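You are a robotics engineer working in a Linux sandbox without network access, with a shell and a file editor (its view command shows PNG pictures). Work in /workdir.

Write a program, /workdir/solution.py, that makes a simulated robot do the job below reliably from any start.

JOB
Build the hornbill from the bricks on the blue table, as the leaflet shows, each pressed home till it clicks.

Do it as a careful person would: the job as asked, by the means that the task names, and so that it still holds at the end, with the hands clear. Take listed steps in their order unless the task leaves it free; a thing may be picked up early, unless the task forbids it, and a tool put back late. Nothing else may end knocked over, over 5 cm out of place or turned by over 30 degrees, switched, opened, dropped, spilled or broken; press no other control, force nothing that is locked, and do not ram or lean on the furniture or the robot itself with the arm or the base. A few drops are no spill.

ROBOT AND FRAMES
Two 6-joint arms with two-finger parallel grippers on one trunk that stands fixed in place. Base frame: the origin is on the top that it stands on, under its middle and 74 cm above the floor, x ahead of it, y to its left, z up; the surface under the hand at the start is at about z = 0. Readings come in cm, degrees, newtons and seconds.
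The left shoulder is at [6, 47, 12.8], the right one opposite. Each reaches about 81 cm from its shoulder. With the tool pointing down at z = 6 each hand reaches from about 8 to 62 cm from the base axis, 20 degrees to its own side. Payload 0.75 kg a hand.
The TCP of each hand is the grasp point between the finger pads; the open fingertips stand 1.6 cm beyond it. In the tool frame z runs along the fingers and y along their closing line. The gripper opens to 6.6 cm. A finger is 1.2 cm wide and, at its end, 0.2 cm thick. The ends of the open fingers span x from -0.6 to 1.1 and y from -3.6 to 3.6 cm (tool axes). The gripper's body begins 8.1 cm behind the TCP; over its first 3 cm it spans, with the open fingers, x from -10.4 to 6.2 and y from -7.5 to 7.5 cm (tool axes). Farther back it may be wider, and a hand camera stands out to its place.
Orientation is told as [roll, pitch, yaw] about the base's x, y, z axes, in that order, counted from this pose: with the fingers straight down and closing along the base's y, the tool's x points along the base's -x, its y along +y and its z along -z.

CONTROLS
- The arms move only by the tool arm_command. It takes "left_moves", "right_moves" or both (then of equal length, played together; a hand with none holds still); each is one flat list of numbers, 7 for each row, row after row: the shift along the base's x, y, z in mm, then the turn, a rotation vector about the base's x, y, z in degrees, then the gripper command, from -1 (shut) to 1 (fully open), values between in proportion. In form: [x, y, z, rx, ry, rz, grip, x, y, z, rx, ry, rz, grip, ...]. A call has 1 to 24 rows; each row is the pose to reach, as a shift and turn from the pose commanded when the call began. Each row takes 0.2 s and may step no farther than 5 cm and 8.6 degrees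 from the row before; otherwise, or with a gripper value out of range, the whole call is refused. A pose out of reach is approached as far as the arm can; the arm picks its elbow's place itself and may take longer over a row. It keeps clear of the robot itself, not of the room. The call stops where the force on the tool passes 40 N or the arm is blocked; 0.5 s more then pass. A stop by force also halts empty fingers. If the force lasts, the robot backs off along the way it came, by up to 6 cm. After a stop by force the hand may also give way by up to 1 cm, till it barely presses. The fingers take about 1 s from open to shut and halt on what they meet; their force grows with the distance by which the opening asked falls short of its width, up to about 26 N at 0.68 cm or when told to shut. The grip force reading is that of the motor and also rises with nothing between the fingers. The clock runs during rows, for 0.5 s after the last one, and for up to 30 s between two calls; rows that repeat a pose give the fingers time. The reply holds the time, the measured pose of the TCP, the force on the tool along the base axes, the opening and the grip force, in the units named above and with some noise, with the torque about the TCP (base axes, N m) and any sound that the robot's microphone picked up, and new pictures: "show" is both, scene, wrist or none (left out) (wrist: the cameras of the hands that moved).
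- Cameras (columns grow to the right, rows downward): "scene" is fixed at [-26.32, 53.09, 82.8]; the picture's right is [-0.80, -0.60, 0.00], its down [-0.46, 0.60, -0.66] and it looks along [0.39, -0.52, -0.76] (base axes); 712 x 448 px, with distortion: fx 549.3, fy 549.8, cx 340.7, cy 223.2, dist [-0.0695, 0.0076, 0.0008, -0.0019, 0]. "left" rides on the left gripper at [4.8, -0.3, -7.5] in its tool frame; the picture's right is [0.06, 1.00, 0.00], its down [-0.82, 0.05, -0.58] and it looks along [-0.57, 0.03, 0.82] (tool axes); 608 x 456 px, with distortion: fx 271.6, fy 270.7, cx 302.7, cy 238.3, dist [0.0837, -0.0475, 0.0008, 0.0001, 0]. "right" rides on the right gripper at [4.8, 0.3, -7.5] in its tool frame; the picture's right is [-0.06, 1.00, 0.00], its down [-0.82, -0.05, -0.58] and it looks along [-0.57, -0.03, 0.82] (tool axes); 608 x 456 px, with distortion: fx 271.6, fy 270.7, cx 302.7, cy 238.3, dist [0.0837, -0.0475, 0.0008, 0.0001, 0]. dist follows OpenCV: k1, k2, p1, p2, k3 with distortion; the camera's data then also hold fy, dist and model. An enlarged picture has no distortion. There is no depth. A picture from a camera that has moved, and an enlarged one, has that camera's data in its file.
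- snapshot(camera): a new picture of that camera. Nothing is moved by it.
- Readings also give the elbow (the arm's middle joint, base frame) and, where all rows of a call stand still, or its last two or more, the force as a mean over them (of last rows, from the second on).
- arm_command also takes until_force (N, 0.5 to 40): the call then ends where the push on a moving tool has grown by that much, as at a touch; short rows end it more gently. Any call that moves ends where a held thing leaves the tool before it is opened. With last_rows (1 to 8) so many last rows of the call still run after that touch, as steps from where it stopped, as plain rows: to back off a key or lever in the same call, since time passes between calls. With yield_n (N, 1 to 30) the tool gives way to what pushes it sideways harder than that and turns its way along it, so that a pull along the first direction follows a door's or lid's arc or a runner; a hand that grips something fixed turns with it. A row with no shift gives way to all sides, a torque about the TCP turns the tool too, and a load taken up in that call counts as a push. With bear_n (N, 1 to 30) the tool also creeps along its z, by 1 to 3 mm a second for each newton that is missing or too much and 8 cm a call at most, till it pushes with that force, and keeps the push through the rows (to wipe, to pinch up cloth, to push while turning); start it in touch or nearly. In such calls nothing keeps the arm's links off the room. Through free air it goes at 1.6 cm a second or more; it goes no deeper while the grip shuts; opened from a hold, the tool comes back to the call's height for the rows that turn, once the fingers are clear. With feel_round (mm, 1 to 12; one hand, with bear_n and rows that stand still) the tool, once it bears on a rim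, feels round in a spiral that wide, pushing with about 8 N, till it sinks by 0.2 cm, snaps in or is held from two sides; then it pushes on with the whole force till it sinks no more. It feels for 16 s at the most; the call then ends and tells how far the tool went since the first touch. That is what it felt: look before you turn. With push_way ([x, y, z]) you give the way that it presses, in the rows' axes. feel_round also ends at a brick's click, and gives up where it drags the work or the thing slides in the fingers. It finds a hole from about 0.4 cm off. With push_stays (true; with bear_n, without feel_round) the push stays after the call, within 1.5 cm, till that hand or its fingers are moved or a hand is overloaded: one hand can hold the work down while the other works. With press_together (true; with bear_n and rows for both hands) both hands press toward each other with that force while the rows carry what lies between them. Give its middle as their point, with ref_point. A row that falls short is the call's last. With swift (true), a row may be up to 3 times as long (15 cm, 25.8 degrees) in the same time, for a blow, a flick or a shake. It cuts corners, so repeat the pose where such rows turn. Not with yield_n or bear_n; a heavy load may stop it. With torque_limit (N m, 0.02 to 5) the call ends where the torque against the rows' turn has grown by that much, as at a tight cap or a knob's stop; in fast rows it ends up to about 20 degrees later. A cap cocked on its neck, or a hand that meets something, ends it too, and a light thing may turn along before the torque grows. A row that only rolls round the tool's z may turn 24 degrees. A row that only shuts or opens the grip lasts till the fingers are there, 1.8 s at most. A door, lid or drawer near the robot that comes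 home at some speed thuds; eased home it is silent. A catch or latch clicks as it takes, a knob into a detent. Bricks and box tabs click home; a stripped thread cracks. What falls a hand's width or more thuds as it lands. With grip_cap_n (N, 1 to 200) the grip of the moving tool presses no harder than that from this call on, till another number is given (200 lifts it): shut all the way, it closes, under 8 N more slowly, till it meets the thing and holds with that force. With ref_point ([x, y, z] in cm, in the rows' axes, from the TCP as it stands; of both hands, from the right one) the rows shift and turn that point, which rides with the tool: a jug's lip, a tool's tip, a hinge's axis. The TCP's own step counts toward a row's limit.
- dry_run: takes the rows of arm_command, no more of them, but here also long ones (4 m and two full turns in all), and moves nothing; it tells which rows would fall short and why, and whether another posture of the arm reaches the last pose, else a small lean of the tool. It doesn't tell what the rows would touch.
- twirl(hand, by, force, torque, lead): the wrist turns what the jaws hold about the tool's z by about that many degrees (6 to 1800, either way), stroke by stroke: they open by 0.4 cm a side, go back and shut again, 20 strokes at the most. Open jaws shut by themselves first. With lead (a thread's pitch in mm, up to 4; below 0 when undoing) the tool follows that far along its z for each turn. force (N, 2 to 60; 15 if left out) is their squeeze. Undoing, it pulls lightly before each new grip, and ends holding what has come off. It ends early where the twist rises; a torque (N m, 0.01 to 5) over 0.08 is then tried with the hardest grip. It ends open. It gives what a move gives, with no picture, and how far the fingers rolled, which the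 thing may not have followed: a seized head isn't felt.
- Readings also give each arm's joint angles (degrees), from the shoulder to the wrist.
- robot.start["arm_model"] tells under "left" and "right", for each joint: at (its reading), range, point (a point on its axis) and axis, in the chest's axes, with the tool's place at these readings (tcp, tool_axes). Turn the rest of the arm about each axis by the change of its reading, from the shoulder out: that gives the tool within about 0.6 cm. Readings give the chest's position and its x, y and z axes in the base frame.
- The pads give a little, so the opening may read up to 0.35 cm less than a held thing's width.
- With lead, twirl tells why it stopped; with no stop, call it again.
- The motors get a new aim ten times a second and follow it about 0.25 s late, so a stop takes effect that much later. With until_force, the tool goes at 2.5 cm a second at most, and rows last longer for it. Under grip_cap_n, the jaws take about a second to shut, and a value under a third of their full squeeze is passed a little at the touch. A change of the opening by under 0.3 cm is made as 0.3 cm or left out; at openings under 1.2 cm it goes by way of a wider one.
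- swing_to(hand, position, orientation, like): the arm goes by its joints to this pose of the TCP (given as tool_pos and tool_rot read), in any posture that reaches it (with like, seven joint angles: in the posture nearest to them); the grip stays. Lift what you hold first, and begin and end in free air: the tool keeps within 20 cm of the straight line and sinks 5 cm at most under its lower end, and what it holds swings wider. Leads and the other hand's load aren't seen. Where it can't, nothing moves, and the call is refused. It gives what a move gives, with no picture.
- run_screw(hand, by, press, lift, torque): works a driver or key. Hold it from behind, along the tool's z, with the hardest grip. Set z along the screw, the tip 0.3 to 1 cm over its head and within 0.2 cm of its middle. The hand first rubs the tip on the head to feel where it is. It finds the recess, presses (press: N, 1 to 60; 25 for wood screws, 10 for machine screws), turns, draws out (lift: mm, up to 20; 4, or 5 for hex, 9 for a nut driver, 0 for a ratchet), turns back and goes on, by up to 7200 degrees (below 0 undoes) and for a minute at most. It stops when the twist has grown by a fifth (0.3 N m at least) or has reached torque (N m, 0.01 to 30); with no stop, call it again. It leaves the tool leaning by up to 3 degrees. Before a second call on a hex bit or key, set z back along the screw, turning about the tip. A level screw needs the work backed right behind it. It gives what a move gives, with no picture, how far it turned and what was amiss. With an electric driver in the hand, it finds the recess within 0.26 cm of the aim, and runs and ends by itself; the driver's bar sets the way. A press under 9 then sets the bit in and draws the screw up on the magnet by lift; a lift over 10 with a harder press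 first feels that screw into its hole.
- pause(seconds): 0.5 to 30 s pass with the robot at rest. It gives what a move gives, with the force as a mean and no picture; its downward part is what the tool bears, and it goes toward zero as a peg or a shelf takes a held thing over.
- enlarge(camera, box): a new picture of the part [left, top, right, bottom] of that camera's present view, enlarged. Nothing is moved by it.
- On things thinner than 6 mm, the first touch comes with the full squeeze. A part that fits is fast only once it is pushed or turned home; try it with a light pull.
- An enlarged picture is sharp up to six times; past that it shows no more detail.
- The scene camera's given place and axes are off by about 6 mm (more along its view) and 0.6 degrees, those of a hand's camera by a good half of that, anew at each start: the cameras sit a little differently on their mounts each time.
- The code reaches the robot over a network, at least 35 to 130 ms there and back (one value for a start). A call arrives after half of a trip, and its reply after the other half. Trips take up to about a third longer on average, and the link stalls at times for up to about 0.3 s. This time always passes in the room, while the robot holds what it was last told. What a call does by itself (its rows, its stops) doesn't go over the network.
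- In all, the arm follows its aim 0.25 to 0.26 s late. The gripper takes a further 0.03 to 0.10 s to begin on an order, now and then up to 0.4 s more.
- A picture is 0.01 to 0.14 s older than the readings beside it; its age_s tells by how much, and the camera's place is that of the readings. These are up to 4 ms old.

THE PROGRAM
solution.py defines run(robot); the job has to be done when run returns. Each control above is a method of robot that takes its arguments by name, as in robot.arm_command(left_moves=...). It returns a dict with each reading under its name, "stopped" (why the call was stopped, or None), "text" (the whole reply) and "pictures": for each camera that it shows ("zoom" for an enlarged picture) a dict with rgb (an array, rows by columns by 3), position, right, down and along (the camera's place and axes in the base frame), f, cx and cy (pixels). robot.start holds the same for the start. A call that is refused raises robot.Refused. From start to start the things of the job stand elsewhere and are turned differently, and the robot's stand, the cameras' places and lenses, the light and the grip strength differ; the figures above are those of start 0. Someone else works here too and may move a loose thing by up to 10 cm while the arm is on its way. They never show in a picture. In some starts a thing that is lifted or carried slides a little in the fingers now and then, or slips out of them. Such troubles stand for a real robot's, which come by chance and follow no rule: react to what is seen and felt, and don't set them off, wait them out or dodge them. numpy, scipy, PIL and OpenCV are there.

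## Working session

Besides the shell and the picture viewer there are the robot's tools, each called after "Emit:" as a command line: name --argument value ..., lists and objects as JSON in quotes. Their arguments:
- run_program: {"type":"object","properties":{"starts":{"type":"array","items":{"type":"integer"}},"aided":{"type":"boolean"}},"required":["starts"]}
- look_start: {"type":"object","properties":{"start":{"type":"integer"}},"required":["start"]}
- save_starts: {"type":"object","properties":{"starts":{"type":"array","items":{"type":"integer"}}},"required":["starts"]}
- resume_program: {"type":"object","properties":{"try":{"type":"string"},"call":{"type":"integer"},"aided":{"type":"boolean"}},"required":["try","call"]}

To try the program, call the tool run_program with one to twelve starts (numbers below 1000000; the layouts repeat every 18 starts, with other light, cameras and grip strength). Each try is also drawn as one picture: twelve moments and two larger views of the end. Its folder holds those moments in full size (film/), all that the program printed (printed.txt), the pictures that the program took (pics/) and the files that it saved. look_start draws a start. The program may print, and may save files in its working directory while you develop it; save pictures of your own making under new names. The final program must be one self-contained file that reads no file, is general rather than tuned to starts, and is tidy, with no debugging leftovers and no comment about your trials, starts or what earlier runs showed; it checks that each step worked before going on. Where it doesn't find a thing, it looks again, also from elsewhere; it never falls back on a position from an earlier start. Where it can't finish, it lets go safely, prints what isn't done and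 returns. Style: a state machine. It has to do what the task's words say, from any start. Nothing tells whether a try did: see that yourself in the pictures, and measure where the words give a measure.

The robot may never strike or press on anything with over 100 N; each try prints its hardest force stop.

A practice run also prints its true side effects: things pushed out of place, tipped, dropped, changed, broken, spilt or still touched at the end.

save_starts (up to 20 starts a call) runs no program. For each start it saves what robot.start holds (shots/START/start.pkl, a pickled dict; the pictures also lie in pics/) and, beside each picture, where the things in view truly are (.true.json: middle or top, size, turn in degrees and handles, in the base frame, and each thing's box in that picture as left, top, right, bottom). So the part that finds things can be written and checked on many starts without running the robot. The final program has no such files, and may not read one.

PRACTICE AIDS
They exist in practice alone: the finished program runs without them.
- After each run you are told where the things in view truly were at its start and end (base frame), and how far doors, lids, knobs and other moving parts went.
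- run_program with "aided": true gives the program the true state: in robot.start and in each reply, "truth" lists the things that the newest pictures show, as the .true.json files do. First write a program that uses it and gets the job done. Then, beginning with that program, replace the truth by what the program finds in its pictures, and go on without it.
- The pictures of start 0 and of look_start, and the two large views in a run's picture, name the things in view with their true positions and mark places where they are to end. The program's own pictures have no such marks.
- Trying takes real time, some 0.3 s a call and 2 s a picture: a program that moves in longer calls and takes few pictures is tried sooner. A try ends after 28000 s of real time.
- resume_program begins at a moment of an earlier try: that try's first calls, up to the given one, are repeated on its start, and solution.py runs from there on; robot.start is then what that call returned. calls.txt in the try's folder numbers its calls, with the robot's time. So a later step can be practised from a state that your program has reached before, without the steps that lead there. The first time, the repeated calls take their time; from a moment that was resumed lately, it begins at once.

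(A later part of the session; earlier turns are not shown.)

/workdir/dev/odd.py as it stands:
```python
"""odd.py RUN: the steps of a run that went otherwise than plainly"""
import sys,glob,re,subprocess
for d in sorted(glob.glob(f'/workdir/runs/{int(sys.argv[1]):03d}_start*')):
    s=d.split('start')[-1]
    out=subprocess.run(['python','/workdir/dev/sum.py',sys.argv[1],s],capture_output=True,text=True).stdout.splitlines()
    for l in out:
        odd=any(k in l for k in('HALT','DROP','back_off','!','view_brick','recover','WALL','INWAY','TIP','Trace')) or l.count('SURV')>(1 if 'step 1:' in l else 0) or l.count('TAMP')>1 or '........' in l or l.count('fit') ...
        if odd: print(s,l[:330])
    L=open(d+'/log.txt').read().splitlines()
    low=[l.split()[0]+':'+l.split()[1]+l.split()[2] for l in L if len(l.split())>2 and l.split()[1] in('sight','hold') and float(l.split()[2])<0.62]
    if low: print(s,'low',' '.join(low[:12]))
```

```bash
cd /workdir && sed -n 420,761p src/f_job.py
```

```text
        wanted = self.candidates()
        if not wanted or not table.model:
            table.bricks = [brick for brick in table.bricks if brick.kind.colour != self.step.kind.colour]
            return self.survey

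        def least_cost(brick, built):
            return min([cost for cost, _, _ in table.pickings(brick, built=built)] + [99])

        def change_cost(brick, arm):       # it grows, so that the arms don't take turns for ever
            looks = 2 ** brick.visits * (arm is not brick.seen_by) + (2 ** self.turns - 1) * (arm is not table.model.seen_by)
            return 0.3 * (arm is not self.arm) + 0.5 * looks

        on_model = [brick for brick in wanted if brick.distance_to(table.model.place[:, 3]) < 7]
        near = [brick for brick in table.bricks if brick not in wanted and brick.distance_to(table.model.place[:, 3]) < 17]
        walled_in = [brick for brick in near if least_cost(brick, table.built + 1) > max(3, least_cost(brick, table.built) + 2)]
        in_the_way = [brick for brick in table.bricks if brick not in wanted
                      and min(brick.distance_to(other.place[:, 3]) for other in wanted) < 7]
        for bricks in (on_model, walled_in, wanted, in_the_way):
            options = [(cost + change_cost(brick, arm), brick, arm, grip) for brick in bricks
                       for cost, arm, grip in table.pickings(brick, self.step if brick.kind is self.step.kind else None)]
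            for cost, brick, arm, grip in sorted(options, key=lambda option: option[0])[:60]:
                self.work_with(arm)
                here, there = arm.stance(arm.pose), arm.stance(grip)
                legs = [here, *(np.r_[end[0], 30, 16, end[3:]] for end in (here, there)), arm.stance(backed(grip, LOOK_BACK)), there]
                if arm.can_take(arm.path(legs, 15, 60)):
                    note("plan", brick.kind.name, arm.side, cost, there, "WALLED" * (bricks is walled_in), "INWAY" * (bricks is in_the_way), "TIPPED" * (brick.kind.upright is not brick.kind))  # dev
                    self.brick, self.grip = brick, grip
                    hold = self.seating_hold(brick.kind, inverse(grip) @ brick.place)
                    if hold is not None and table.model.seen_by is not arm:
                        self.facing = table.model.place @ self.step.seat @ inverse(hold)
                        return self.view_model
                    return self.grasp if brick.seen_by is arm else self.approach
        doubtful = [brick for brick in wanted if brick.seen_by not in self.arms]
        if doubtful:
            self.brick = doubtful[0]
            return self.view_brick
        if table.refused:
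            table.refused = []
            return self.survey
        self.trouble = f"the {self.step.kind.name} can't be reached"
        return None

    def view_brick(self):
        """Take a close look at a brick for which there is no grip: it may lie otherwise than it seemed from afar."""
        table, brick, obstacles = self.table, self.brick, self.table.obstacles()
        spots = [pose(hand_turn(yaw), brick.place[:3, 3]) @ pose(pos=(ahead, 0, -15))
                 for yaw, ahead in product(range(0, 360, 30), (3, 9))]
        cost, arm, spot = min(((table.strain(arm, [spot], FULL_GAP, obstacles) + 0.1 * brick.distance_to(arm.shoulder), arm, spot)
                               for arm, spot in product(self.arms, spots)), key=lambda option: option[0])
        if cost < np.inf:
            self.work_with(arm)
            self.travel(spot, FULL_GAP)
            if self.locate(brick):
                return self.choose
        table.bricks.remove(brick)
        self.mirages.append(brick)
        return self.survey

    def view_model(self):
        """Look at the whole model from above, with the hand turned as it will be at the seat."""
        arm, table, model = self.arm, self.table, self.table.model
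        across, spots = turn([0, 0, arm.bearing(self.facing)])[:, 1], []
        for lean, ahead, height in product((0, 10, 20), (3, 1.5, 4.5), (16, 14, 12)):
            spot = pose(turn(-lean * across) @ self.facing[:3, :3], model.place[:3, 3]) @ pose(pos=(ahead, 0, -height))
            cost = 0.12 * lean + 0.3 * abs(ahead - 3) + 0.3 * (16 - height)
            spots.append((cost + table.strain(arm, [spot], FULL_GAP, table.obstacles()), spot))
        cost, spot = min(spots, key=lambda option: option[0])
        if cost == np.inf:
            table.refused.append((arm, self.facing))
            return self.choose
        self.travel(spot, FULL_GAP)
        self.turns += model.seen_by in self.arms
        if self.locate(model):
            return self.choose if self.is_seat_free else self.view_seat
        table.model = None
        return self.survey

    def view_seat(self):
        """See whether a brick lies loose on the seat; one that has slipped over the studs only needs a push."""
        table, brick = self.table, self.search_seat()
        self.is_seat_free = True
        if brick is None:
            return self.look_round
        table.bricks = [other for other in table.bricks if other.distance_to(brick.place[:, 3]) > 2.5]
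        seat = table.model.place @ self.step.seat
        self.miss = inverse(seat) @ nearest_twin(brick.kind, brick.place, seat)
        if not self.tamps and is_over_studs(self.miss) and self.miss[2, 3] < 0.3:
            return self.tamp
        table.bricks.append(brick)
        return self.choose

    def approach(self):
        """Go over the brick and see where exactly it is."""
        brick = self.brick
        brick.visits += 1
        self.travel(backed(self.grip, LOOK_BACK), opening_for(brick.kind, inverse(brick.place) @ self.grip))
        if self.locate(brick):
            return self.choose
        self.table.bricks.remove(brick)
        if any(mirage.distance_to(brick.place[:, 3]) < 3 for mirage in self.taboo):
            self.mirages.append(brick)
        self.taboo.append(brick)
        return self.survey

    def grasp(self):
        """Go down round the brick by sight, shut the fingers and lift it."""
        arm, brick, camera, model = self.arm, self.brick, self.eyes[self.arm], self.table.model
        on_brick = inverse(brick.place) @ self.grip
        is_screened = brick.distance_to(model.place[:, 3]) < 10        # the model may hide it at the last
        self.travel(backed(self.grip, AIM_BACK), opening_for(brick.kind, on_brick))
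        for attempt in range(5):
            view = camera.look(camera.WORK_BOX)
            place = self.sight(brick, view, 1.5, self.screens(view))
            if place is None and attempt and is_screened:
                break
            if place is None or (model.seen_by is arm and self.table.is_built_in(brick.kind, place)):
                brick.seen_by = None
                self.table.refused.append((arm, self.grip))
                arm.go(backed(arm.pose, 3))
                return self.choose
            self.learn(brick, brick.kind, place)
            goal = brick.place @ on_brick
            off = carry(inverse(goal), arm.pose[:3, 3])
            note("  off", off)  # dev
            if attempt == 4 or np.abs(off * (1, 0.5, 1)).max() < 0.16 + 0.03 * attempt:
                break
            if attempt == 0:
                arm.go(goal, [arm.stance(backed(goal, max(-off[2], 0)))] * int(norm(off[:2]) > 0.4), stride=0.7)
            else:
                arm.believe(0.7)
                arm.stroke(goal)
        arm.set_fingers(0)
        hold = squared(brick.kind, inverse(arm.pose) @ brick.place)
        note("  gap", arm.gap)  # dev
        if abs(np.ptp(carry(hold, brick.kind.hull)[:, 1]) - 0.2 - arm.gap) > 0.5:
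            arm.set_fingers(opening_for(brick.kind, on_brick))
            arm.go(backed(arm.pose, 4))
            brick.seen_by = None
            return self.choose
        self.hold, arm.stops = hold, 0
        self.table.bricks.remove(brick)
        self.miss = inverse(model.place @ self.step.seat) @ brick.place
        if model.seen_by is arm and brick.kind is self.step.kind and norm(self.miss[:3, 3]) < 0.6:
            return self.back_off
        arm.rise(max(2.5, CARRY_HEIGHT - arm.pose[2, 3]), stride=1.5)
        self.measure_hold(camera.look(camera.WORK_BOX))
        return self.deliver

    def deliver(self):
        """Decide whether the held brick goes onto its seat, or first back onto the table."""
        hold = self.seating_hold(self.brick.kind, self.hold)
        if hold is None or self.table.model.seen_by is not self.arm:
            return self.put_down
        self.hold, self.strokes = hold, 0
        return self.fit_on

    def put_down(self):
        """Put the held brick down, upright, where it can be taken well."""
        self.taboo.append(self.brick)
        grip = self.table.resting_grip(self.arm, self.brick.kind, self.hold, self.taboo)
        if grip is None:
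            self.trouble = f"there is no room to put the {self.brick.kind.name} down"
            return None
        self.taboo.append(Thing(self.brick.kind, grip))
        self.lower(grip)
        return self.choose

    def fit_on(self):
        """Bring the brick over its seat and set it onto the studs, stroke by stroke, by sight."""
        arm, model, step = self.arm, self.table.model, self.step

        def grip_for(gap, height):
            return model.place @ step.seat @ pose(pos=(gap * step.beside, 0, height)) @ inverse(self.hold)

        if norm(arm.pose[:3, 3] - grip_for(0, 0)[:3, 3]) > 1.5:
            self.travel(grip_for(0.8, HOVER))
        landed, clear = False, 0.6
        while True:
            before = model.place
            seen = self.measure_miss()
            aside, height = norm(self.miss[:2, 3]), self.miss[2, 3]
            if height < self.stud_top - 0.035 and (aside < 0.15 or self.has_clicked()):
                return self.press
            if not seen or not list(holds_for(step, self.hold)):
                return self.back_off
            if landed and height < STUD_TOP + 0.06 and aside < 0.05:
                return self.press
            if self.strokes == MOST_STROKES:
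                return self.back_off
            if self.strokes == 0 and height > 2:
                self.learn(model, model.kind, model.place)
            along = model.place[:3, :3] @ step.seat[:3, 0] * step.beside      # away from its neighbour, if it has one
            if self.strokes and height > 1.45 and arm.force[2] > 10:       # on its neighbour, or the seat is taken
                clear += 0.3
                if clear > 1.0 + 0.6 * step.beside:
                    self.is_seat_free = False
                    return self.back_off
            elif landed and height < STUD_TOP + 0.06:
                moved = (model.place - before)[:3, 3] * (1, 1, 0)
                dragged = (moved - (moved @ along) * along) * (norm(moved) < 0.3)
                arm.believe((0.6 if aside < 0.3 else 1.0) * np.array([1, 1, 0, 1, 1, 1]), np.r_[dragged, 0, 0, 0])
            else:
                arm.believe(np.array([1, 1, height > STUD_TOP + 0.06, 1, 1, 1]))
            landed, self.strokes = height < 1.45, self.strokes + 1
            if landed:
                arm.stroke(grip_for(-0.06, STUD_TOP + 0.1), clear * along, 0.3)
            else:
                arm.stroke(grip_for(clear, STUD_TOP + 0.5), clear * along)

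    def back_off(self):
        """Lift the brick from its seat to take it anew; but if the model doesn't stay behind, it is over the studs."""
        has_landed = self.miss[2, 3] < 0.8
        self.arm.rise(max(0.5, HOVER - self.miss[2, 3]), stride=1.2)
        if has_landed and not self.measure_miss():
            return self.release
        self.table.model.seen_by = None
        return self.put_down

    def press(self):
        """Press the held brick down over the studs, unless it turns out to stand on them."""
        def is_done(force, height):
            on_studs = force >= 15 and height > STUD_TOP - (0.1 if force >= 25 else 0.04)
            return height < SEATED or on_studs or norm(self.arm.force) > 35

        self.push_home(self.miss[2, 3], PUSHES, is_done)
        self.measure_miss()
        if self.has_clicked() or self.miss[2, 3] < STUD_TOP - 0.11:
            return self.release
        self.stud_top = min(self.stud_top, self.miss[2, 3])
        return self.fit_on

    def release(self):
        """Let go and draw back; if the model has come up with the brick, first set it down."""
        arm = self.arm
        if self.miss[2, 3] < SEATED:
            self.draw_nearer()
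        lifted = (arm.pose @ self.hold)[2, 3] - self.step.seat[2, 3]
        if lifted > 0.6:
            arm.rise(SEATED - lifted, stride=0.6)
        self.hold, self.tamps = None, 0
        arm.set_fingers(5.0)
        arm.rise(3.2, stride=1.0)
        return self.inspect

    def inspect(self):
        """Check by ear and eye that the brick sits home."""
        table, clicked = self.table, self.has_clicked()
        seen = self.measure_seat()
        if not seen:
            self.arm.rise(3)
            seen = self.measure_seat()
        if not clicked and not (seen and is_over_studs(self.miss)):
            return self.dropped
        is_low = self.miss[2, 3] < SEATED
        if seen and self.tamps < (1 if clicked and is_low else MOST_TAMPS):
            return self.tamp
        if not clicked and not is_low:
            return self.dropped
        table.built += 1
        table.model.kind, table.model.seen_by = MODELS[table.built], self.arm if seen else None
        self.begin_step()
        return self.choose

    def tamp(self):
        """Press the brick home with the tips of the shut fingers."""
        arm, step, self.tamps = self.arm, self.step, self.tamps + 1
        top = carry(self.table.model.place @ step.seat, (step.kind.grip, 0, BRICK_H + STUD_H + max(self.miss[2, 3], 0)))
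        goal = pose(turn_onto(arm.pose[:3, 2], -UP) @ arm.pose[:3, :3], top)
        arm.go(raised(goal, 2.5))
        arm.set_fingers(0)
        arm.go(raised(goal, 1.0), stride=0.5)
        arm.believe()
        arm.stroke(goal, depth=0.6)
        try:
            self.push_home(np.clip(self.miss[2, 3], 0, 0.3), TAMPS, lambda *_: self.has_clicked())
        except Halted:
            arm.ease()
        arm.go(raised(goal, 1.7), stride=1.0)
        arm.set_fingers(5.0)
        return self.inspect

    def dropped(self):
        """The brick has left the fingers: get clear of it and look for it."""
        arm, model, self.hold = self.arm, self.table.model, None
        arm.rise(max(2.0, 15 - arm.pose[2, 3]))
        arm.set_fingers(FULL_GAP)
        if model.distance_to(arm.pose[:, 3]) > 9:
            return self.look_round
        self.facing, self.is_seat_free, model.seen_by = arm.pose, False, None
        return self.view_model

    def look_round(self):
        """Look for a lost brick from where the hand is, then from elsewhere."""
        if not self.is_all_found():
            self.take_stock(self.eyes[self.arm])
        return self.choose if self.is_all_found() else self.survey

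    def recover(self):
        """After a move that ended early, get clear and decide anew."""
        arm = self.arm
        arm.set_fingers(arm.opening)
        if self.hold is not None and self.has_clicked():
            return self.release
        if self.hold is not None and arm.stops >= 2:       # what it is caught on isn't forced again
            self.let_go()
            self.table.model.seen_by = None
            return self.dropped
        if self.hold is not None:
            return self.choose
        arm.rise(3)
        if self.brick:
            self.brick.seen_by = None
        return self.choose if self.surveyed else self.prepare

    # -- The end --------------------------------------------------------------

    def unload(self):
        if self.hold is not None and not self.has_clicked():
            grip = self.table.resting_grip(self.arm, self.brick.kind, self.hold, [])
            self.lower(self.grip if grip is None else grip)

    def let_go(self):
        if self.hold is not None:
            opening, self.hold = opening_for(self.brick.kind, inverse(self.hold)), None
            self.arm.set_fingers(opening)
            self.arm.rise(3.2, stride=1.0)

    def leave(self):
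        """Put down what is held, take the hands away and tell how it stands."""
        for action in (self.unload, self.let_go, self.park):
            try:
                action()
            except (Halted, self.robot.Refused) as halt:
                print("On the way out:", halt)
        if self.table.built == len(STEPS):
            print("The hornbill is built.")
        else:
            print(f"Not done: {self.trouble}. Still to go on:", ", ".join(step.kind.name for step in STEPS[self.table.built:]))


def run(robot):
    Builder(robot).run()
```

Emit:
run_program --starts '[167,168,169,170,171,172,173,174,175,176,177,178]'

```text
start 167: the program ran to its end; ended at 757 s after 545 calls; force stops 0; side effects: none; picture: runs/044_start167/film.png
truly, at the start (base frame, cm): green base plate middle [21.8, 6.4, 0.5], turned -114.0 degrees; brown two-by-four brick middle [14.9, -12.9, 1.2], turned 94.0 degrees; white two-by-two sloped brick middle [22.7, 27.1, 1.2], turned -150.0 degrees; white two-by-three brick middle [22.9, -12.0, 1.2], turned 101.0 degrees; black two-by-two sloped brick middle [19.2, 36.3, 1.2], turned -96.0 degrees; black two-by-two brick middle [9.9, 19.3, 1.2], turned 33.0 degrees; black two-by-two sloped brick middle [34.1, 22.0, 1.2], turned -171.0 degrees; black two-by-two brick middle [-0.7, -10.0, 1.2], turned -118.0 degrees; yellow two-by-three sloped brick middle [33.6, -26.0, 1.2], turned -117.0 degrees; red two-by-two sloped brick middle [9.5, 24.9, 1.2], turned 96.0 degrees; leaflet middle [53.6, 2.6, 13.3], turned -86.0 degrees
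truly, at the end (base frame, cm): green base plate middle [20.3, 10.8, 0.5], turned -116.0 degrees; white two-by-two sloped brick middle [18.2, 6.5, 1.8], turned -116.0 degrees; black two-by-two sloped brick middle [19.6, 9.4, 5.7], turned -116.0 degrees; black two-by-two sloped brick middle [18.9, 7.9, 3.7], turned -116.0 degrees; black two-by-two brick middle [20.3, 10.8, 7.6], turned 64.0 degrees; yellow two-by-three sloped brick middle [22.1, 14.4, 7.6], turned 64.0 degrees; red two-by-two sloped brick middle [21.0, 12.3, 9.5], turned -116.0 degrees
The hornbill is built.
real 813 cpu 67 strokes 44 halts 0

start 168: the program ran to its end; ended at 659 s after 484 calls; force stops 0; side effects: none; picture: runs/044_start168/film.png
truly, at the start (base frame, cm): green base plate middle [29.8, -4.7, 0.5], turned -10.0 degrees; brown two-by-four brick middle [22.2, -36.5, 1.2], turned 127.0 degrees; white two-by-two sloped brick middle [34.4, -16.2, 1.2], turned 95.0 degrees; white two-by-three brick middle [26.3, -21.0, 1.2], turned -166.0 degrees; black two-by-two sloped brick middle [27.8, 26.4, 1.2], turned 126.0 degrees; black two-by-two brick middle [24.4, 7.9, 1.2], turned -43.0 degrees; black two-by-two sloped brick middle [15.6, -6.8, 1.2], turned 20.0 degrees; black two-by-two brick middle [17.9, 2.3, 1.2], turned 107.0 degrees; yellow two-by-three sloped brick middle [13.7, -26.9, 1.2], turned -11.0 degrees; red two-by-two sloped brick middle [8.6, -10.8, 1.2], turned -117.0 degrees; leaflet middle [53.6, -11.5, 13.3], turned -99.0 degrees
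truly, at the end (base frame, cm): green base plate middle [27.8, -7.9, 0.5], turned -6.0 degrees; brown two-by-four brick middle [27.8, -7.9, 1.8], turned 174.0 degrees; white two-by-two sloped brick middle [32.5, -8.4, 1.8], turned -6.0 degrees; white two-by-three brick middle [27.0, -7.8, 3.7], turned -6.0 degrees; black two-by-two sloped brick middle [29.3, -8.1, 5.7], turned -6.0 degrees; black two-by-two brick middle [27.7, -7.9, 7.6], turned -96.0 degrees; black two-by-two sloped brick middle [30.9, -8.2, 3.7], turned -6.0 degrees; black two-by-two brick middle [26.2, -7.7, 5.7], turned -96.0 degrees; yellow two-by-three sloped brick middle [23.8, -7.5, 7.6], turned 174.0 degrees; red two-by-two sloped brick middle [26.2, -7.7, 9.5], turned -6.0 degrees
The hornbill is built.
real 754 cpu 72 strokes 44 halts 0

start 169: the program ran to its end; ended at 784 s after 559 calls; force stops 0; side effects: none; picture: runs/044_start169/film.png
truly, at the start (base frame, cm): green base plate middle [17.3, -11.1, 0.5], turned -125.0 degrees; brown two-by-four brick middle [34.5, -17.2, 1.2], turned -148.0 degrees; white two-by-two sloped brick middle [39.4, 5.8, 1.2], turned 105.0 degrees; white two-by-three brick middle [29.3, -5.6, 1.2], turned 16.0 degrees; black two-by-two sloped brick middle [35.4, 29.0, 1.2], turned -127.0 degrees; black two-by-two brick middle [35.7, 11.3, 1.2], turned 169.0 degrees; black two-by-two sloped brick middle [17.9, 2.7, 1.2], turned 85.0 degrees; black two-by-two brick middle [34.7, -26.0, 1.2], turned 156.0 degrees; yellow two-by-three sloped brick middle [3.1, -19.7, 1.2], turned 138.0 degrees; red two-by-two sloped brick middle [32.8, 16.8, 1.2], turned 159.0 degrees; leaflet middle [61.9, 5.3, 13.3], turned -88.0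 degrees
truly, at the end (base frame, cm): green base plate middle [17.1, -14.7, 0.5], turned -126.0 degrees; brown two-by-four brick middle [17.1, -14.7, 1.8], turned -125.0 degrees; white two-by-two sloped brick middle [14.4, -18.6, 1.8], turned -126.0 degrees; white two-by-three brick middle [17.6, -14.1, 3.7], turned 55.0 degrees; black two-by-two sloped brick middle [16.2, -16.0, 5.7], turned -125.0 degrees; black two-by-two brick middle [17.2, -14.7, 7.6], turned -35.0 degrees; black two-by-two sloped brick middle [15.3, -17.3, 3.7], turned -126.0 degrees; black two-by-two brick middle [18.1, -13.4, 5.7], turned 144.0 degrees; yellow two-by-three sloped brick middle [19.5, -11.5, 7.6], turned 55.0 degrees; red two-by-two sloped brick middle [18.1, -13.4, 9.5], turned -125.0 degrees
The hornbill is built.
real 824 cpu 67 strokes 50 halts 0

start 170: the program ran to its end; ended at 698 s after 489 calls; force stops 0; side effects: none; picture: runs/044_start170/film.png
truly, at the start (base frame, cm): green base plate middle [26.1, 9.5, 0.5], turned -88.0 degrees; brown two-by-four brick middle [24.6, -31.7, 1.2], turned -32.0 degrees; white two-by-two sloped brick middle [21.9, 26.1, 1.2], turned -47.0 degrees; white two-by-three brick middle [12.4, -0.4, 1.2], turned -135.0 degrees; black two-by-two sloped brick middle [21.0, -9.9, 1.2], turned 126.0 degrees; black two-by-two brick middle [33.2, 19.6, 1.2], turned 144.0 degrees; black two-by-two sloped brick middle [35.2, 31.8, 1.2], turned -102.0 degrees; black two-by-two brick middle [36.7, -32.9, 1.2], turned 104.0 degrees; yellow two-by-three sloped brick middle [26.4, -23.0, 1.2], turned -98.0 degrees; red two-by-two sloped brick middle [14.2, 14.3, 1.2], turned 3.0 degrees; leaflet middle [58.9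, 2.0, 13.3], turned -78.0 degrees
truly, at the end (base frame, cm): green base plate middle [24.2, 12.9, 0.5], turned -90.0 degrees; brown two-by-four brick middle [24.2, 12.9, 1.8], turned -90.0 degrees; white two-by-two sloped brick middle [24.2, 8.1, 1.8], turned -90.0 degrees; white two-by-three brick middle [24.2, 13.7, 3.7], turned -90.0 degrees; black two-by-two sloped brick middle [24.2, 11.3, 5.7], turned -90.0 degrees; black two-by-two brick middle [24.2, 14.5, 5.7], turned -180.0 degrees; black two-by-two sloped brick middle [24.2, 9.7, 3.7], turned -90.0 degrees; black two-by-two brick middle [24.2, 12.9, 7.6], turned 0.0 degrees; yellow two-by-three sloped brick middle [24.2, 16.9, 7.6], turned 90.0 degrees; red two-by-two sloped brick middle [24.2, 14.5, 9.5], turned -90.0 degrees
The hornbill is built.
real 727 cpu 60 strokes 36 halts 0

start 171: the program ran to its end; ended at 727 s after 556 calls; force stops 0; side effects: none; picture: runs/044_start171/film.png
truly, at the start (base frame, cm): green base plate middle [39.3, -6.1, 0.5], turned 123.0 degrees; brown two-by-four brick middle [23.3, -19.8, 1.2], turned 108.0 degrees; white two-by-two sloped brick middle [17.4, -0.4, 1.2], turned -141.0 degrees; white two-by-three brick middle [40.1, -23.0, 1.2], turned 174.0 degrees; black two-by-two sloped brick middle [19.1, 8.4, 1.2], turned -75.0 degrees; black two-by-two brick middle [26.2, 12.7, 1.2], turned 8.0 degrees; black two-by-two sloped brick middle [27.2, -3.1, 1.2], turned -95.0 degrees; black two-by-two brick middle [18.3, -29.1, 1.2], turned -126.0 degrees; yellow two-by-three sloped brick middle [28.8, 2.4, 1.2], turned 178.0 degrees; red two-by-two sloped brick middle [32.6, 25.1, 1.2], turned 73.0 degrees; leaflet middle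 [62.2, 6.5, 13.3], turned -92.0 degrees
truly, at the end (base frame, cm): green base plate middle [36.6, -9.1, 0.5], turned 126.0 degrees; brown two-by-four brick middle [36.6, -9.1, 1.8], turned 126.0 degrees; white two-by-two sloped brick middle [39.4, -13.0, 1.8], turned -54.0 degrees; white two-by-three brick middle [36.2, -8.4, 3.7], turned 126.0 degrees; black two-by-two sloped brick middle [37.6, -10.4, 5.7], turned -54.0 degrees; black two-by-two brick middle [36.6, -9.1, 7.6], turned -54.0 degrees; black two-by-two sloped brick middle [38.5, -11.7, 3.7], turned -54.0 degrees; black two-by-two brick middle [35.7, -7.8, 5.7], turned -54.0 degrees; yellow two-by-three sloped brick middle [34.3, -5.9, 7.6], turned 126.0 degrees; red two-by-two sloped brick middle [35.7, -7.8, 9.5], turned -54.0 degrees
The hornbill is built.
real 795 cpu 75 strokes 49 halts 0

start 172: the program ran to its end; ended at 819 s after 586 calls; force stops 0; side effects: none; picture: runs/044_start172/film.png
truly, at the start (base frame, cm): green base plate middle [19.1, -8.2, 0.5], turned 20.0 degrees; brown two-by-four brick middle [19.5, -29.4, 1.2], turned 45.0 degrees; white two-by-two sloped brick middle [29.1, 2.8, 1.2], turned -97.0 degrees; white two-by-three brick middle [38.6, 0.1, 1.2], turned -76.0 degrees; black two-by-two sloped brick middle [32.3, 24.2, 1.2], turned 45.0 degrees; black two-by-two brick middle [24.4, 43.4, 1.2], turned -76.0 degrees; black two-by-two sloped brick middle [29.7, 9.1, 1.2], turned 31.0 degrees; black two-by-two brick middle [21.6, 15.0, 1.2], turned -44.0 degrees; yellow two-by-three sloped brick middle [16.6, 1.7, 1.2], turned -174.0 degrees; red two-by-two sloped brick middle [24.5, 27.6, 1.2], turned -41.0 degrees; leaflet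 middle [58.0, 10.0, 13.3], turned -85.0 degrees
truly, at the end (base frame, cm): green base plate middle [18.4, -12.1, 0.5], turned 21.0 degrees; brown two-by-four brick middle [18.4, -12.1, 1.8], turned 21.0 degrees; white two-by-two sloped brick middle [13.9, -13.8, 1.8], turned -159.0 degrees; white two-by-three brick middle [19.2, -11.9, 3.7], turned -159.0 degrees; black two-by-two sloped brick middle [16.9, -12.7, 5.7], turned -159.0 degrees; black two-by-two brick middle [18.4, -12.1, 7.6], turned 111.0 degrees; black two-by-two sloped brick middle [15.4, -13.3, 3.7], turned -159.0 degrees; black two-by-two brick middle [19.9, -11.6, 5.7], turned -69.0 degrees; yellow two-by-three sloped brick middle [22.2, -10.7, 7.6], turned 21.0 degrees; red two-by-two sloped brick middle [19.9, -11.6, 9.5], turned -159.0 degrees
The hornbill is built.
real 829 cpu 68 strokes 43 halts 0

start 173: the program ran to its end; ended at 757 s after 517 calls; force stops 0; side effects: none; picture: runs/044_start173/film.png
truly, at the start (base frame, cm): green base plate middle [27.4, 9.2, 0.5], turned 6.0 degrees; brown two-by-four brick middle [18.4, -21.5, 1.2], turned -105.0 degrees; white two-by-two sloped brick middle [30.6, 22.3, 1.2], turned 41.0 degrees; white two-by-three brick middle [45.7, -25.6, 1.2], turned -27.0 degrees; black two-by-two sloped brick middle [30.3, 45.2, 1.2], turned -80.0 degrees; black two-by-two brick middle [5.6, 12.9, 1.2], turned -15.0 degrees; black two-by-two sloped brick middle [30.4, -0.8, 1.2], turned -6.0 degrees; black two-by-two brick middle [18.5, -13.5, 1.2], turned -151.0 degrees; yellow two-by-three sloped brick middle [33.8, -19.4, 1.2], turned -56.0 degrees; red two-by-two sloped brick middle [17.2, 31.3, 1.2], turned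 -45.0 degrees; leaflet middle [53.9, 0.4, 13.3], turned -86.0 degrees
truly, at the end (base frame, cm): green base plate middle [25.7, 12.8, 0.5], turned 4.0 degrees; white two-by-two sloped brick middle [20.9, 12.5, 1.8], turned -176.0 degrees; white two-by-three brick middle [26.5, 12.9, 3.7], turned -176.0 degrees; black two-by-two sloped brick middle [22.5, 12.6, 3.7], turned -176.0 degrees; black two-by-two sloped brick middle [24.1, 12.7, 5.7], turned -176.0 degrees; black two-by-two brick middle [25.7, 12.8, 7.6], turned 4.0 degrees; yellow two-by-three sloped brick middle [29.7, 13.1, 7.6], turned 4.0 degrees; red two-by-two sloped brick middle [27.3, 12.9, 9.5], turned -176.0 degrees
The hornbill is built.
real 768 cpu 61 strokes 49 halts 0

start 174: the program ran to its end; ended at 825 s after 584 calls; force stops 0; side effects: none; picture: runs/044_start174/film.png
truly, at the start (base frame, cm): green base plate middle [16.5, 20.6, 0.5], turned -78.0 degrees; brown two-by-four brick middle [34.1, -29.0, 1.2], turned -100.0 degrees; white two-by-two sloped brick middle [36.0, -1.6, 1.2], turned -97.0 degrees; white two-by-three brick middle [8.1, -14.1, 1.2], turned 55.0 degrees; black two-by-two sloped brick middle [32.4, 26.2, 1.2], turned -109.0 degrees; black two-by-two brick middle [14.7, 4.5, 1.2], turned 164.0 degrees; black two-by-two sloped brick middle [21.7, 1.7, 1.2], turned 17.0 degrees; black two-by-two brick middle [11.9, -34.8, 1.2], turned 7.0 degrees; yellow two-by-three sloped brick middle [23.2, -28.0, 1.2], turned 35.0 degrees; red two-by-two sloped brick middle [15.8, -11.6, 1.2], turned -149.0 degrees; leaflet middle [52.2, -13.0, 13.3], turned -91.0 degrees
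truly, at the end (base frame, cm): green base plate middle [15.4, 24.4, 0.5], turned -81.0 degrees; brown two-by-four brick middle [15.4, 24.4, 1.8], turned -81.0 degrees; white two-by-two sloped brick middle [16.1, 19.6, 1.8], turned -81.0 degrees; white two-by-three brick middle [15.3, 25.2, 3.7], turned 99.0 degrees; black two-by-two sloped brick middle [15.9, 21.2, 3.7], turned -81.0 degrees; black two-by-two brick middle [15.1, 26.0, 5.7], turned -81.0 degrees; black two-by-two sloped brick middle [15.6, 22.8, 5.7], turned -81.0 degrees; black two-by-two brick middle [15.4, 24.4, 7.6], turned -81.0 degrees; yellow two-by-three sloped brick middle [14.8, 28.4, 7.6], turned 99.0 degrees; red two-by-two sloped brick middle [15.1, 26.0, 9.5], turned -81.0 degrees
The hornbill is built.
real 824 cpu 62 strokes 50 halts 0

start 175: the program ran to its end; ended at 724 s after 487 calls; force stops 0; side effects: none; picture: runs/044_start175/film.png
truly, at the start (base frame, cm): green base plate middle [31.7, -4.4, 0.5], turned 176.0 degrees; brown two-by-four brick middle [15.1, -26.3, 1.2], turned 121.0 degrees; white two-by-two sloped brick middle [14.4, 13.9, 1.2], turned 9.0 degrees; white two-by-three brick middle [18.4, -8.8, 1.2], turned -90.0 degrees; black two-by-two sloped brick middle [19.9, 0.2, 1.2], turned 161.0 degrees; black two-by-two brick middle [24.2, 9.7, 1.2], turned -2.0 degrees; black two-by-two sloped brick middle [14.9, 22.7, 1.2], turned -6.0 degrees; black two-by-two brick middle [26.5, -21.4, 1.2], turned 174.0 degrees; yellow two-by-three sloped brick middle [9.3, -13.8, 1.2], turned -24.0 degrees; red two-by-two sloped brick middle [11.4, 4.3, 1.2], turned -26.0 degrees; leaflet middle [57.1, -17.4, 13.3], turned -92.0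 degrees
truly, at the end (base frame, cm): green base plate middle [29.9, -7.3, 0.5], turned 175.0 degrees; brown two-by-four brick middle [29.9, -7.3, 1.8], turned -5.0 degrees; white two-by-two sloped brick middle [25.2, -6.9, 1.8], turned 175.0 degrees; white two-by-three brick middle [30.7, -7.4, 3.7], turned 175.0 degrees; black two-by-two sloped brick middle [26.8, -7.0, 3.7], turned 175.0 degrees; black two-by-two brick middle [29.9, -7.3, 7.6], turned 175.0 degrees; black two-by-two sloped brick middle [28.3, -7.1, 5.7], turned 175.0 degrees; black two-by-two brick middle [31.5, -7.4, 5.7], turned 85.0 degrees; yellow two-by-three sloped brick middle [33.9, -7.6, 7.6], turned -5.0 degrees; red two-by-two sloped brick middle [31.5, -7.4, 9.5], turned 175.0 degrees
The hornbill is built.
real 762 cpu 72 strokes 48 halts 0

start 176: the program ran to its end; ended at 824 s after 587 calls; force stops 0; side effects: none; picture: runs/044_start176/film.png
truly, at the start (base frame, cm): green base plate middle [38.3, 12.4, 0.5], turned -166.0 degrees; white two-by-two sloped brick middle [24.1, -7.7, 1.2], turned -70.0 degrees; white two-by-three brick middle [27.7, -28.2, 1.2], turned -25.0 degrees; black two-by-two sloped brick middle [31.7, 43.8, 1.2], turned 113.0 degrees; black two-by-two brick middle [40.3, 23.8, 1.2], turned -99.0 degrees; black two-by-two sloped brick middle [15.7, 21.0, 1.2], turned -43.0 degrees; black two-by-two brick middle [16.7, -7.7, 1.2], turned 163.0 degrees; yellow two-by-three sloped brick middle [27.7, -20.1, 1.2], turned -47.0 degrees; red two-by-two sloped brick middle [16.1, 14.0, 1.2], turned 112.0 degrees; leaflet middle [60.0, 6.3, 13.3], turned -95.0 degrees
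truly, at the end (base frame, cm): green base plate middle [35.0, 15.5, 0.5], turned -167.0 degrees; brown two-by-four brick middle [35.0, 15.5, 1.8], turned 13.0 degrees; white two-by-two sloped brick middle [30.3, 14.4, 1.8], turned -167.0 degrees; white two-by-three brick middle [35.7, 15.7, 3.7], turned -167.0 degrees; black two-by-two sloped brick middle [33.4, 15.2, 5.7], turned -167.0 degrees; black two-by-two brick middle [36.5, 15.9, 5.7], turned -167.0 degrees; black two-by-two sloped brick middle [31.9, 14.8, 3.7], turned -167.0 degrees; black two-by-two brick middle [35.0, 15.5, 7.6], turned 104.0 degrees; yellow two-by-three sloped brick middle [38.9, 16.5, 7.6], turned 13.0 degrees; red two-by-two sloped brick middle [36.5, 15.9, 9.5], turned -167.0 degrees
The hornbill is built.
real 884 cpu 84 strokes 54 halts 0

start 177: the program ran to its end; ended at 728 s after 507 calls; force stops 0; side effects: none; picture: runs/044_start177/film.png
truly, at the start (base frame, cm): green base plate middle [31.3, 0.2, 0.5], turned -100.0 degrees; brown two-by-four brick middle [35.6, -42.8, 1.2], turned -118.0 degrees; white two-by-two sloped brick middle [21.1, 4.2, 1.2], turned -114.0 degrees; white two-by-three brick middle [26.9, -39.9, 1.2], turned 175.0 degrees; black two-by-two sloped brick middle [23.6, 22.2, 1.2], turned -107.0 degrees; black two-by-two brick middle [14.7, 9.7, 1.2], turned -98.0 degrees; black two-by-two sloped brick middle [25.8, 13.5, 1.2], turned -167.0 degrees; black two-by-two brick middle [21.8, -16.5, 1.2], turned -32.0 degrees; yellow two-by-three sloped brick middle [16.3, -10.1, 1.2], turned 156.0 degrees; red two-by-two sloped brick middle [41.7, 10.3, 1.2], turned -140.0 degrees; leaflet middle [53.1, -19.8,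 13.3], turned -97.0 degrees
truly, at the end (base frame, cm): green base plate middle [28.8, 4.1, 0.5], turned -100.0 degrees; brown two-by-four brick middle [28.8, 4.1, 1.8], turned -100.0 degrees; white two-by-two sloped brick middle [27.9, -0.6, 1.8], turned -100.0 degrees; white two-by-three brick middle [28.9, 4.9, 3.7], turned -101.0 degrees; black two-by-two sloped brick middle [28.2, 0.9, 3.7], turned -101.0 degrees; black two-by-two brick middle [29.1, 5.7, 5.7], turned 169.0 degrees; black two-by-two sloped brick middle [28.5, 2.5, 5.7], turned -101.0 degrees; black two-by-two brick middle [28.8, 4.1, 7.6], turned 170.0 degrees; yellow two-by-three sloped brick middle [29.5, 8.0, 7.6], turned 79.0 degrees; red two-by-two sloped brick middle [29.1, 5.7, 9.5], turned -101.0 degrees
The hornbill is built.
real 771 cpu 65 strokes 48 halts 0

start 178: the program ran to its end; ended at 749 s after 574 calls; force stops 0; side effects: none; picture: runs/044_start178/film.png
truly, at the start (base frame, cm): green base plate middle [14.6, -9.8, 0.5], turned 116.0 degrees; brown two-by-four brick middle [24.7, -29.9, 1.2], turned -22.0 degrees; white two-by-two sloped brick middle [8.5, 3.1, 1.2], turned 82.0 degrees; white two-by-three brick middle [2.3, -31.6, 1.2], turned -86.0 degrees; black two-by-two sloped brick middle [1.6, 20.2, 1.2], turned 104.0 degrees; black two-by-two brick middle [13.3, 27.3, 1.2], turned 128.0 degrees; black two-by-two sloped brick middle [27.1, 3.0, 1.2], turned -117.0 degrees; black two-by-two brick middle [27.5, -6.5, 1.2], turned 170.0 degrees; yellow two-by-three sloped brick middle [0.7, -24.6, 1.2], turned 126.0 degrees; red two-by-two sloped brick middle [5.1, 28.6, 1.2], turned -144.0 degrees; leaflet middle [48.0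, -8.9, 13.3], turned -103.0 degrees
truly, at the end (base frame, cm): green base plate middle [13.8, -13.9, 0.5], turned 123.0 degrees; brown two-by-four brick middle [13.7, -13.9, 1.8], turned -57.0 degrees; white two-by-two sloped brick middle [16.3, -17.9, 1.8], turned -57.0 degrees; white two-by-three brick middle [13.3, -13.2, 3.7], turned -57.0 degrees; black two-by-two sloped brick middle [14.6, -15.2, 5.7], turned -57.0 degrees; black two-by-two brick middle [13.7, -13.9, 7.6], turned 33.0 degrees; black two-by-two sloped brick middle [15.5, -16.6, 3.7], turned -57.0 degrees; black two-by-two brick middle [12.9, -12.5, 5.7], turned -147.0 degrees; yellow two-by-three sloped brick middle [11.6, -10.5, 7.6], turned 123.0 degrees; red two-by-two sloped brick middle [12.9, -12.5, 9.5], turned -57.0 degrees
The hornbill is built.
real 827 cpu 68 strokes 42 halts 0
```

```bash
cd /workdir && python dev/odd.py 44 | cut -c1-220 | head -70; echo; python dev/sum.py 43 133 | tail -60 | cut -c1-220
```

```text
168 low 174:sight0.04
169 [69] step 2: <whi2x2s/L 5.40> app gr PUT@88 <whi2x2s/R 0.80> app gr fit. back_off PUT@119 vm app gr fit... pr. H0.87/0.42 NOCLICK TAMP@159 click30 H0.89/0.22
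169 [168] step 3: <whi2x3b/R 0.50> app gr fit....... pr click20 ! pop@201. H0.86/0.31 NOCLICK TAMP@205 click30 H0.87/0.18
169 low 353:sight0.58
171 [455] step 9: <red2x2s/L 4.80> app gr app gr PUT@487 <red2x2s/R 1.67> app gr fit... pr ! pop@527. fit..... pr click15. H0.80/-0.32 TAMP@544 click30 H0.80/-0.68
171 low 467:sight0.05
172 [477] step 8: <yel2x3s/R 0.50> app gr fit... pr click15 ! pop@501. H0.80/-0.46 NOCLICK TAMP@505 click30 H0.83/-0.37
174 [358] step 7: <bla2x2b/R 6.26> app gr PUT@378 <bla2x2b/L 0.80> app gr fit... pr. fit.. pr click20 ! pop@424. H0.83/-0.45 NOCLICK TAMP@428 click30 H0.79/-0.54
174 low 183:hold0.61
175 [135] step 3: <whi2x3b/R 0.80> vm app gr fit........ pr click20. H0.79/0.46 TAMP@181 click30 H0.77/0.49
175 low 40:sight0.07 435:hold0.60
176 [213] step 3: <whi2x3b/R 4.80> app gr PUT@235 <whi2x3b/L 1.32> app gr fit........ pr click20. H0.86/0.28 TAMP@289 click30 H0.87/0.29
176 [419] step 7: <bla2x2b/L 2.85> app gr fit..... pr. fit.... pr click15. ! pop@465 H0.87/-0.59 NOCLICK TAMP@467 click30 H0.86/-0.65
176 low 103:sight0.04
177 [0] step 1: prep SURV@7 <bro2x4b/R 0.93> vm app gr fit........ pr. H0.81/0.14 NOCLICK TAMP@69 click30 H0.80/-0.23

[0] step 1: prep SURV@7 <bro2x4b/R 0.50> vm app gr fit... pr. H0.89/0.03 NOCLICK TAMP@59 click30 H0.90/-1.16
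[68] step 2: <whi2x2s/L 5.40> app gr PUT@85 <whi2x2s/R 0.86> app gr fit...... pr click15. H0.91/0.26 TAMP@130 click30 H0.92/0.22
[139] step 3: <whi2x3b/R 0.50> app gr fit... pr. H0.89/0.30 NOCLICK TAMP@170 click30 H0.89/-0.07
[179] step 4: <bla2x2s/R 0.50> app gr fit... pr click15. H0.87/-0.64 TAMP@207 click30 H0.88/-1.23
[216] step 5: <bla2x2b/R 0.50> app gr fit. HALT@239(fake slip: the held thing left the tool) DROP@239 vm view_seat gr back_off. PUT@254 vm app gr fit... pr. fit.... pr. H0.90/-0.12 NOCLICK TAMP@309 click30 H0.86/-0.35
[318] step 6: <bla2x2s/L 4.80> app gr PUT@337 <bla2x2s/R 1.78> app gr fit HALT@372(fake slip: the held thing left the tool) DROP@372 vm view_seat look_round <bla2x2s/RT 0.98> app gr PUT@397 <bla2x2s/R 0.50> app gr fit...
[515] step 7: <bla2x2b/L 5.00> app gr PUT@533 <bla2x2b/R 1.71> app gr fit. HALT@569(fake slip: the held thing left the tool) DROP@569 vm view_seat TAMP@575 H0.52/0.27 NOCLICK TAMP@587 H0.51/-0.26 NOCLICK TAMP@599 H0.86/3
```

```bash
cd /workdir && python dev/sum.py 43 133 | tail -1; echo; grep -n "" runs/043_start133/log.txt | awk -F'[: ]+' '{print}' | grep -A80 -m1 "^[0-9]*:56[0-9] " | cut -c1-200 | head -150
```

```text
[515] step 7: <bla2x2b/L 5.00> app gr PUT@533 <bla2x2b/R 1.71> app gr fit. HALT@569(fake slip: the held thing left the tool) DROP@569 vm view_seat TAMP@575 H0.52/0.27 NOCLICK TAMP@587 H0.51/-0.26 NOCLICK TAMP@599 H0.86/3.20 NOCLICK DROP@612 vm SURV@614
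```

```bash
cd /workdir && cat dev/sum.py | head -60; tail -5 runs/043_start133/log.txt
```

```text
"""sum.py RUN START [lo hi]: compact log"""
import sys,glob,re
d=glob.glob(f'/workdir/runs/{int(sys.argv[1]):03d}_start{sys.argv[2]}')[0]
lo,hi=(int(sys.argv[3]),int(sys.argv[4])) if len(sys.argv)>4 else (0,10**9)
out=[];cur='';strokes=0
short={'prepare':'prep','survey':'SURV','choose':'','approach':'app','grasp':'gr','deliver':'','view_model':'vm','fit_on':'fit','press':'pr','release':'','inspect':'','put_down':'PUT','dropped':'DROP','recover':'REC','tamp':'TAMP'}
built=None;plan=''
for l in open(d+'/log.txt'):
    m=re.match(r'\s*(\d+) (.*)',l)
    if not m: out.append(l.rstrip()); continue
    n,t=int(m[1]),m[2].strip()
    if not lo<=n<=hi: continue
    w=t.split()
    if w[0]=='state':
        if w[3]!=built: out.append(cur); cur=f'[{n}] step {int(w[3])+1}:'; built=w[3]
        s=short.get(w[1],w[1])
        if s: cur+=f' {s}'+(f'@{n}' if s.isupper() else '')
    elif w[0]=='plan':
        p=w[1][:3]+w[2]+w[3][0]+'/'+w[4][0].upper()+('W' if 'WALLED' in t else '')+('I' if 'INWAY' in t else '')+('T' if 'TIPPED' in t else '')
        if p!=plan: cur+=f' <{p} {w[5]}>'
        plan=p
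    elif w[0]=='MISS': cur+='.'
    elif w[0]=='push' and 'click' in t: cur+=f' click{w[1]}'
    elif w[0]=='>>' and ('pop' in t or 'thud' in t): cur+=f' !{t[11:-2]}@{n}'
    elif w[0]=='HALT': cur+=f' HALT@{n}('+t[5:].replace('stopped in ','').replace('; the commanded pose is now the measured one','')[:60].strip()+')'
    elif w[0]=='HOME': cur+=' H'+w[1]+'/'+w[4].rstrip(']')+('' if 'True' in t else ' NOCLICK')
out.append(cur)
for o in out:
    if o: print(o if len(o)<700 else o[:500]+' …… '+o[-150:])
 815 seen left red 2x2 slope [0.00 0.00 0.00] 0.14 [57.14 -15.56 -0.30] 39.25 0.07
 820 seen scene white 2x2 slope [0.00 0.00 0.00] 0.16 [27.57 36.45 0.22] -48.04 0.49
 821 seen scene black 2x2 slope [0.00 0.00 0.00] 0.28 [57.60 -6.76 -0.28] 23.42 7.11
 822 seen scene black 2x2 slope [0.00 0.00 0.00] 0.16 [38.06 -53.47 -0.86] -46.54 3.99
 823 seen scene black 2x2 slope [0.00 0.00 0.00] 0.18 [21.32 -29.03 -0.35] -9.71 0.58
```

```bash
cd /workdir && awk '$1>=560 && $1<=618' runs/043_start133/log.txt | cut -c1-190; python dev/replay.py 043/133 v/a.png 3 520 566-615 2>&1 | tail -3
```

```text
 560   hold 0.95 [-0.02 -0.01 0.04 0.13 -0.11 -0.72] [-0.15 0.01 0.77]
 560 state deliver right 6
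 560 state fit_on right 6
 565   hold 0.89 [0.00 0.00 0.01 -0.04 0.03 -0.00] [-0.15 0.01 0.78]
 565   sight 0.84 [-0.01 0.02 0.18 0.23 0.28 -0.29]
 565   MISS [-3.54 1.43 45.30] [2.63 -0.64 -0.25] F [1.20 5.60 -0.20] lag [3.46 2.12 7.13]
 565 learn green base plate [0.07 -0.01 -0.00] lean [1.51 -2.11 0.00] -0.10
 568 FAKE 6 [-0.09 0.25 3.03] [1.37 0.01 0.39]
 569 HALT fake slip: the held thing left the tool
 569 state dropped right 6
 571 state view_model right 6
 574 seen right green base plate [0.00 0.00 0.00] 0.61 [20.55 -10.13 -0.00] 55.54 0.17
 574 learn green base plate [-0.08 -0.06 -0.15] lean [1.66 -2.01 0.00] -0.10
 574 state view_seat right 6
 575   ON SEAT 0.88 [0.40 3.26 1.61] [0.06 -0.46 -5.30]
 575 state tamp right 6
 580   push 30 [-0.50 0.30 27.50] 0.17 
 581   push 35 [-0.20 0.20 34.20] 0.18 
 582   push 38 [-0.30 -0.10 37.30] 0.18 
 583    >> ['stopped in row 5 (right hand): the force on the tool passed its limit at 41 N (the readings are from after the stop); the commanded pose is now the measured one']
 586 state inspect right 6
 587   sight 0.71 [-0.04 0.08 -0.13 -0.29 0.33 0.34]
 587   HOME 0.52 [-0.52 0.10 0.27] [-0.79 -0.81 -0.44] False
 587 state tamp right 6
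 592   push 30 [-1.50 -2.20 24.80] 0.04 
 593   push 35 [1.20 0.00 32.00] 0.04 
 594   push 38 [-0.40 1.90 39.00] 0.04 
 595    >> ['stopped in row 6 (right hand): the force on the tool passed its limit at 42 N (the readings are from after the stop); the commanded pose is now the measured one']
 598 state inspect right 6
 599   sight 0.69 [0.04 0.01 0.06 0.30 -0.09 -0.05]
 599   row 0.46
 599   HOME 0.51 [0.59 0.95 -0.26] [-0.81 0.05 0.37] False
 599 state tamp right 6
 604   push 30 [-0.50 -1.80 28.10] 0.02 
 605   push 35 [-0.80 -3.40 29.70] 0.03 
 606   push 38 [-1.70 -0.80 40.10] 0.03 
 607   push 50 [-0.60 -0.50 12.60] 0.01 
 611 state inspect right 6
 612   sight 0.72 [0.03 -0.00 0.04 0.13 0.01 -0.16]
 612   HOME 0.86 [-0.54 1.17 3.20] [-1.00 0.50 -4.05] False
 612 state dropped right 6
 614 state view_model right 6
 614 state choose right 6
 614 state survey right 6
```

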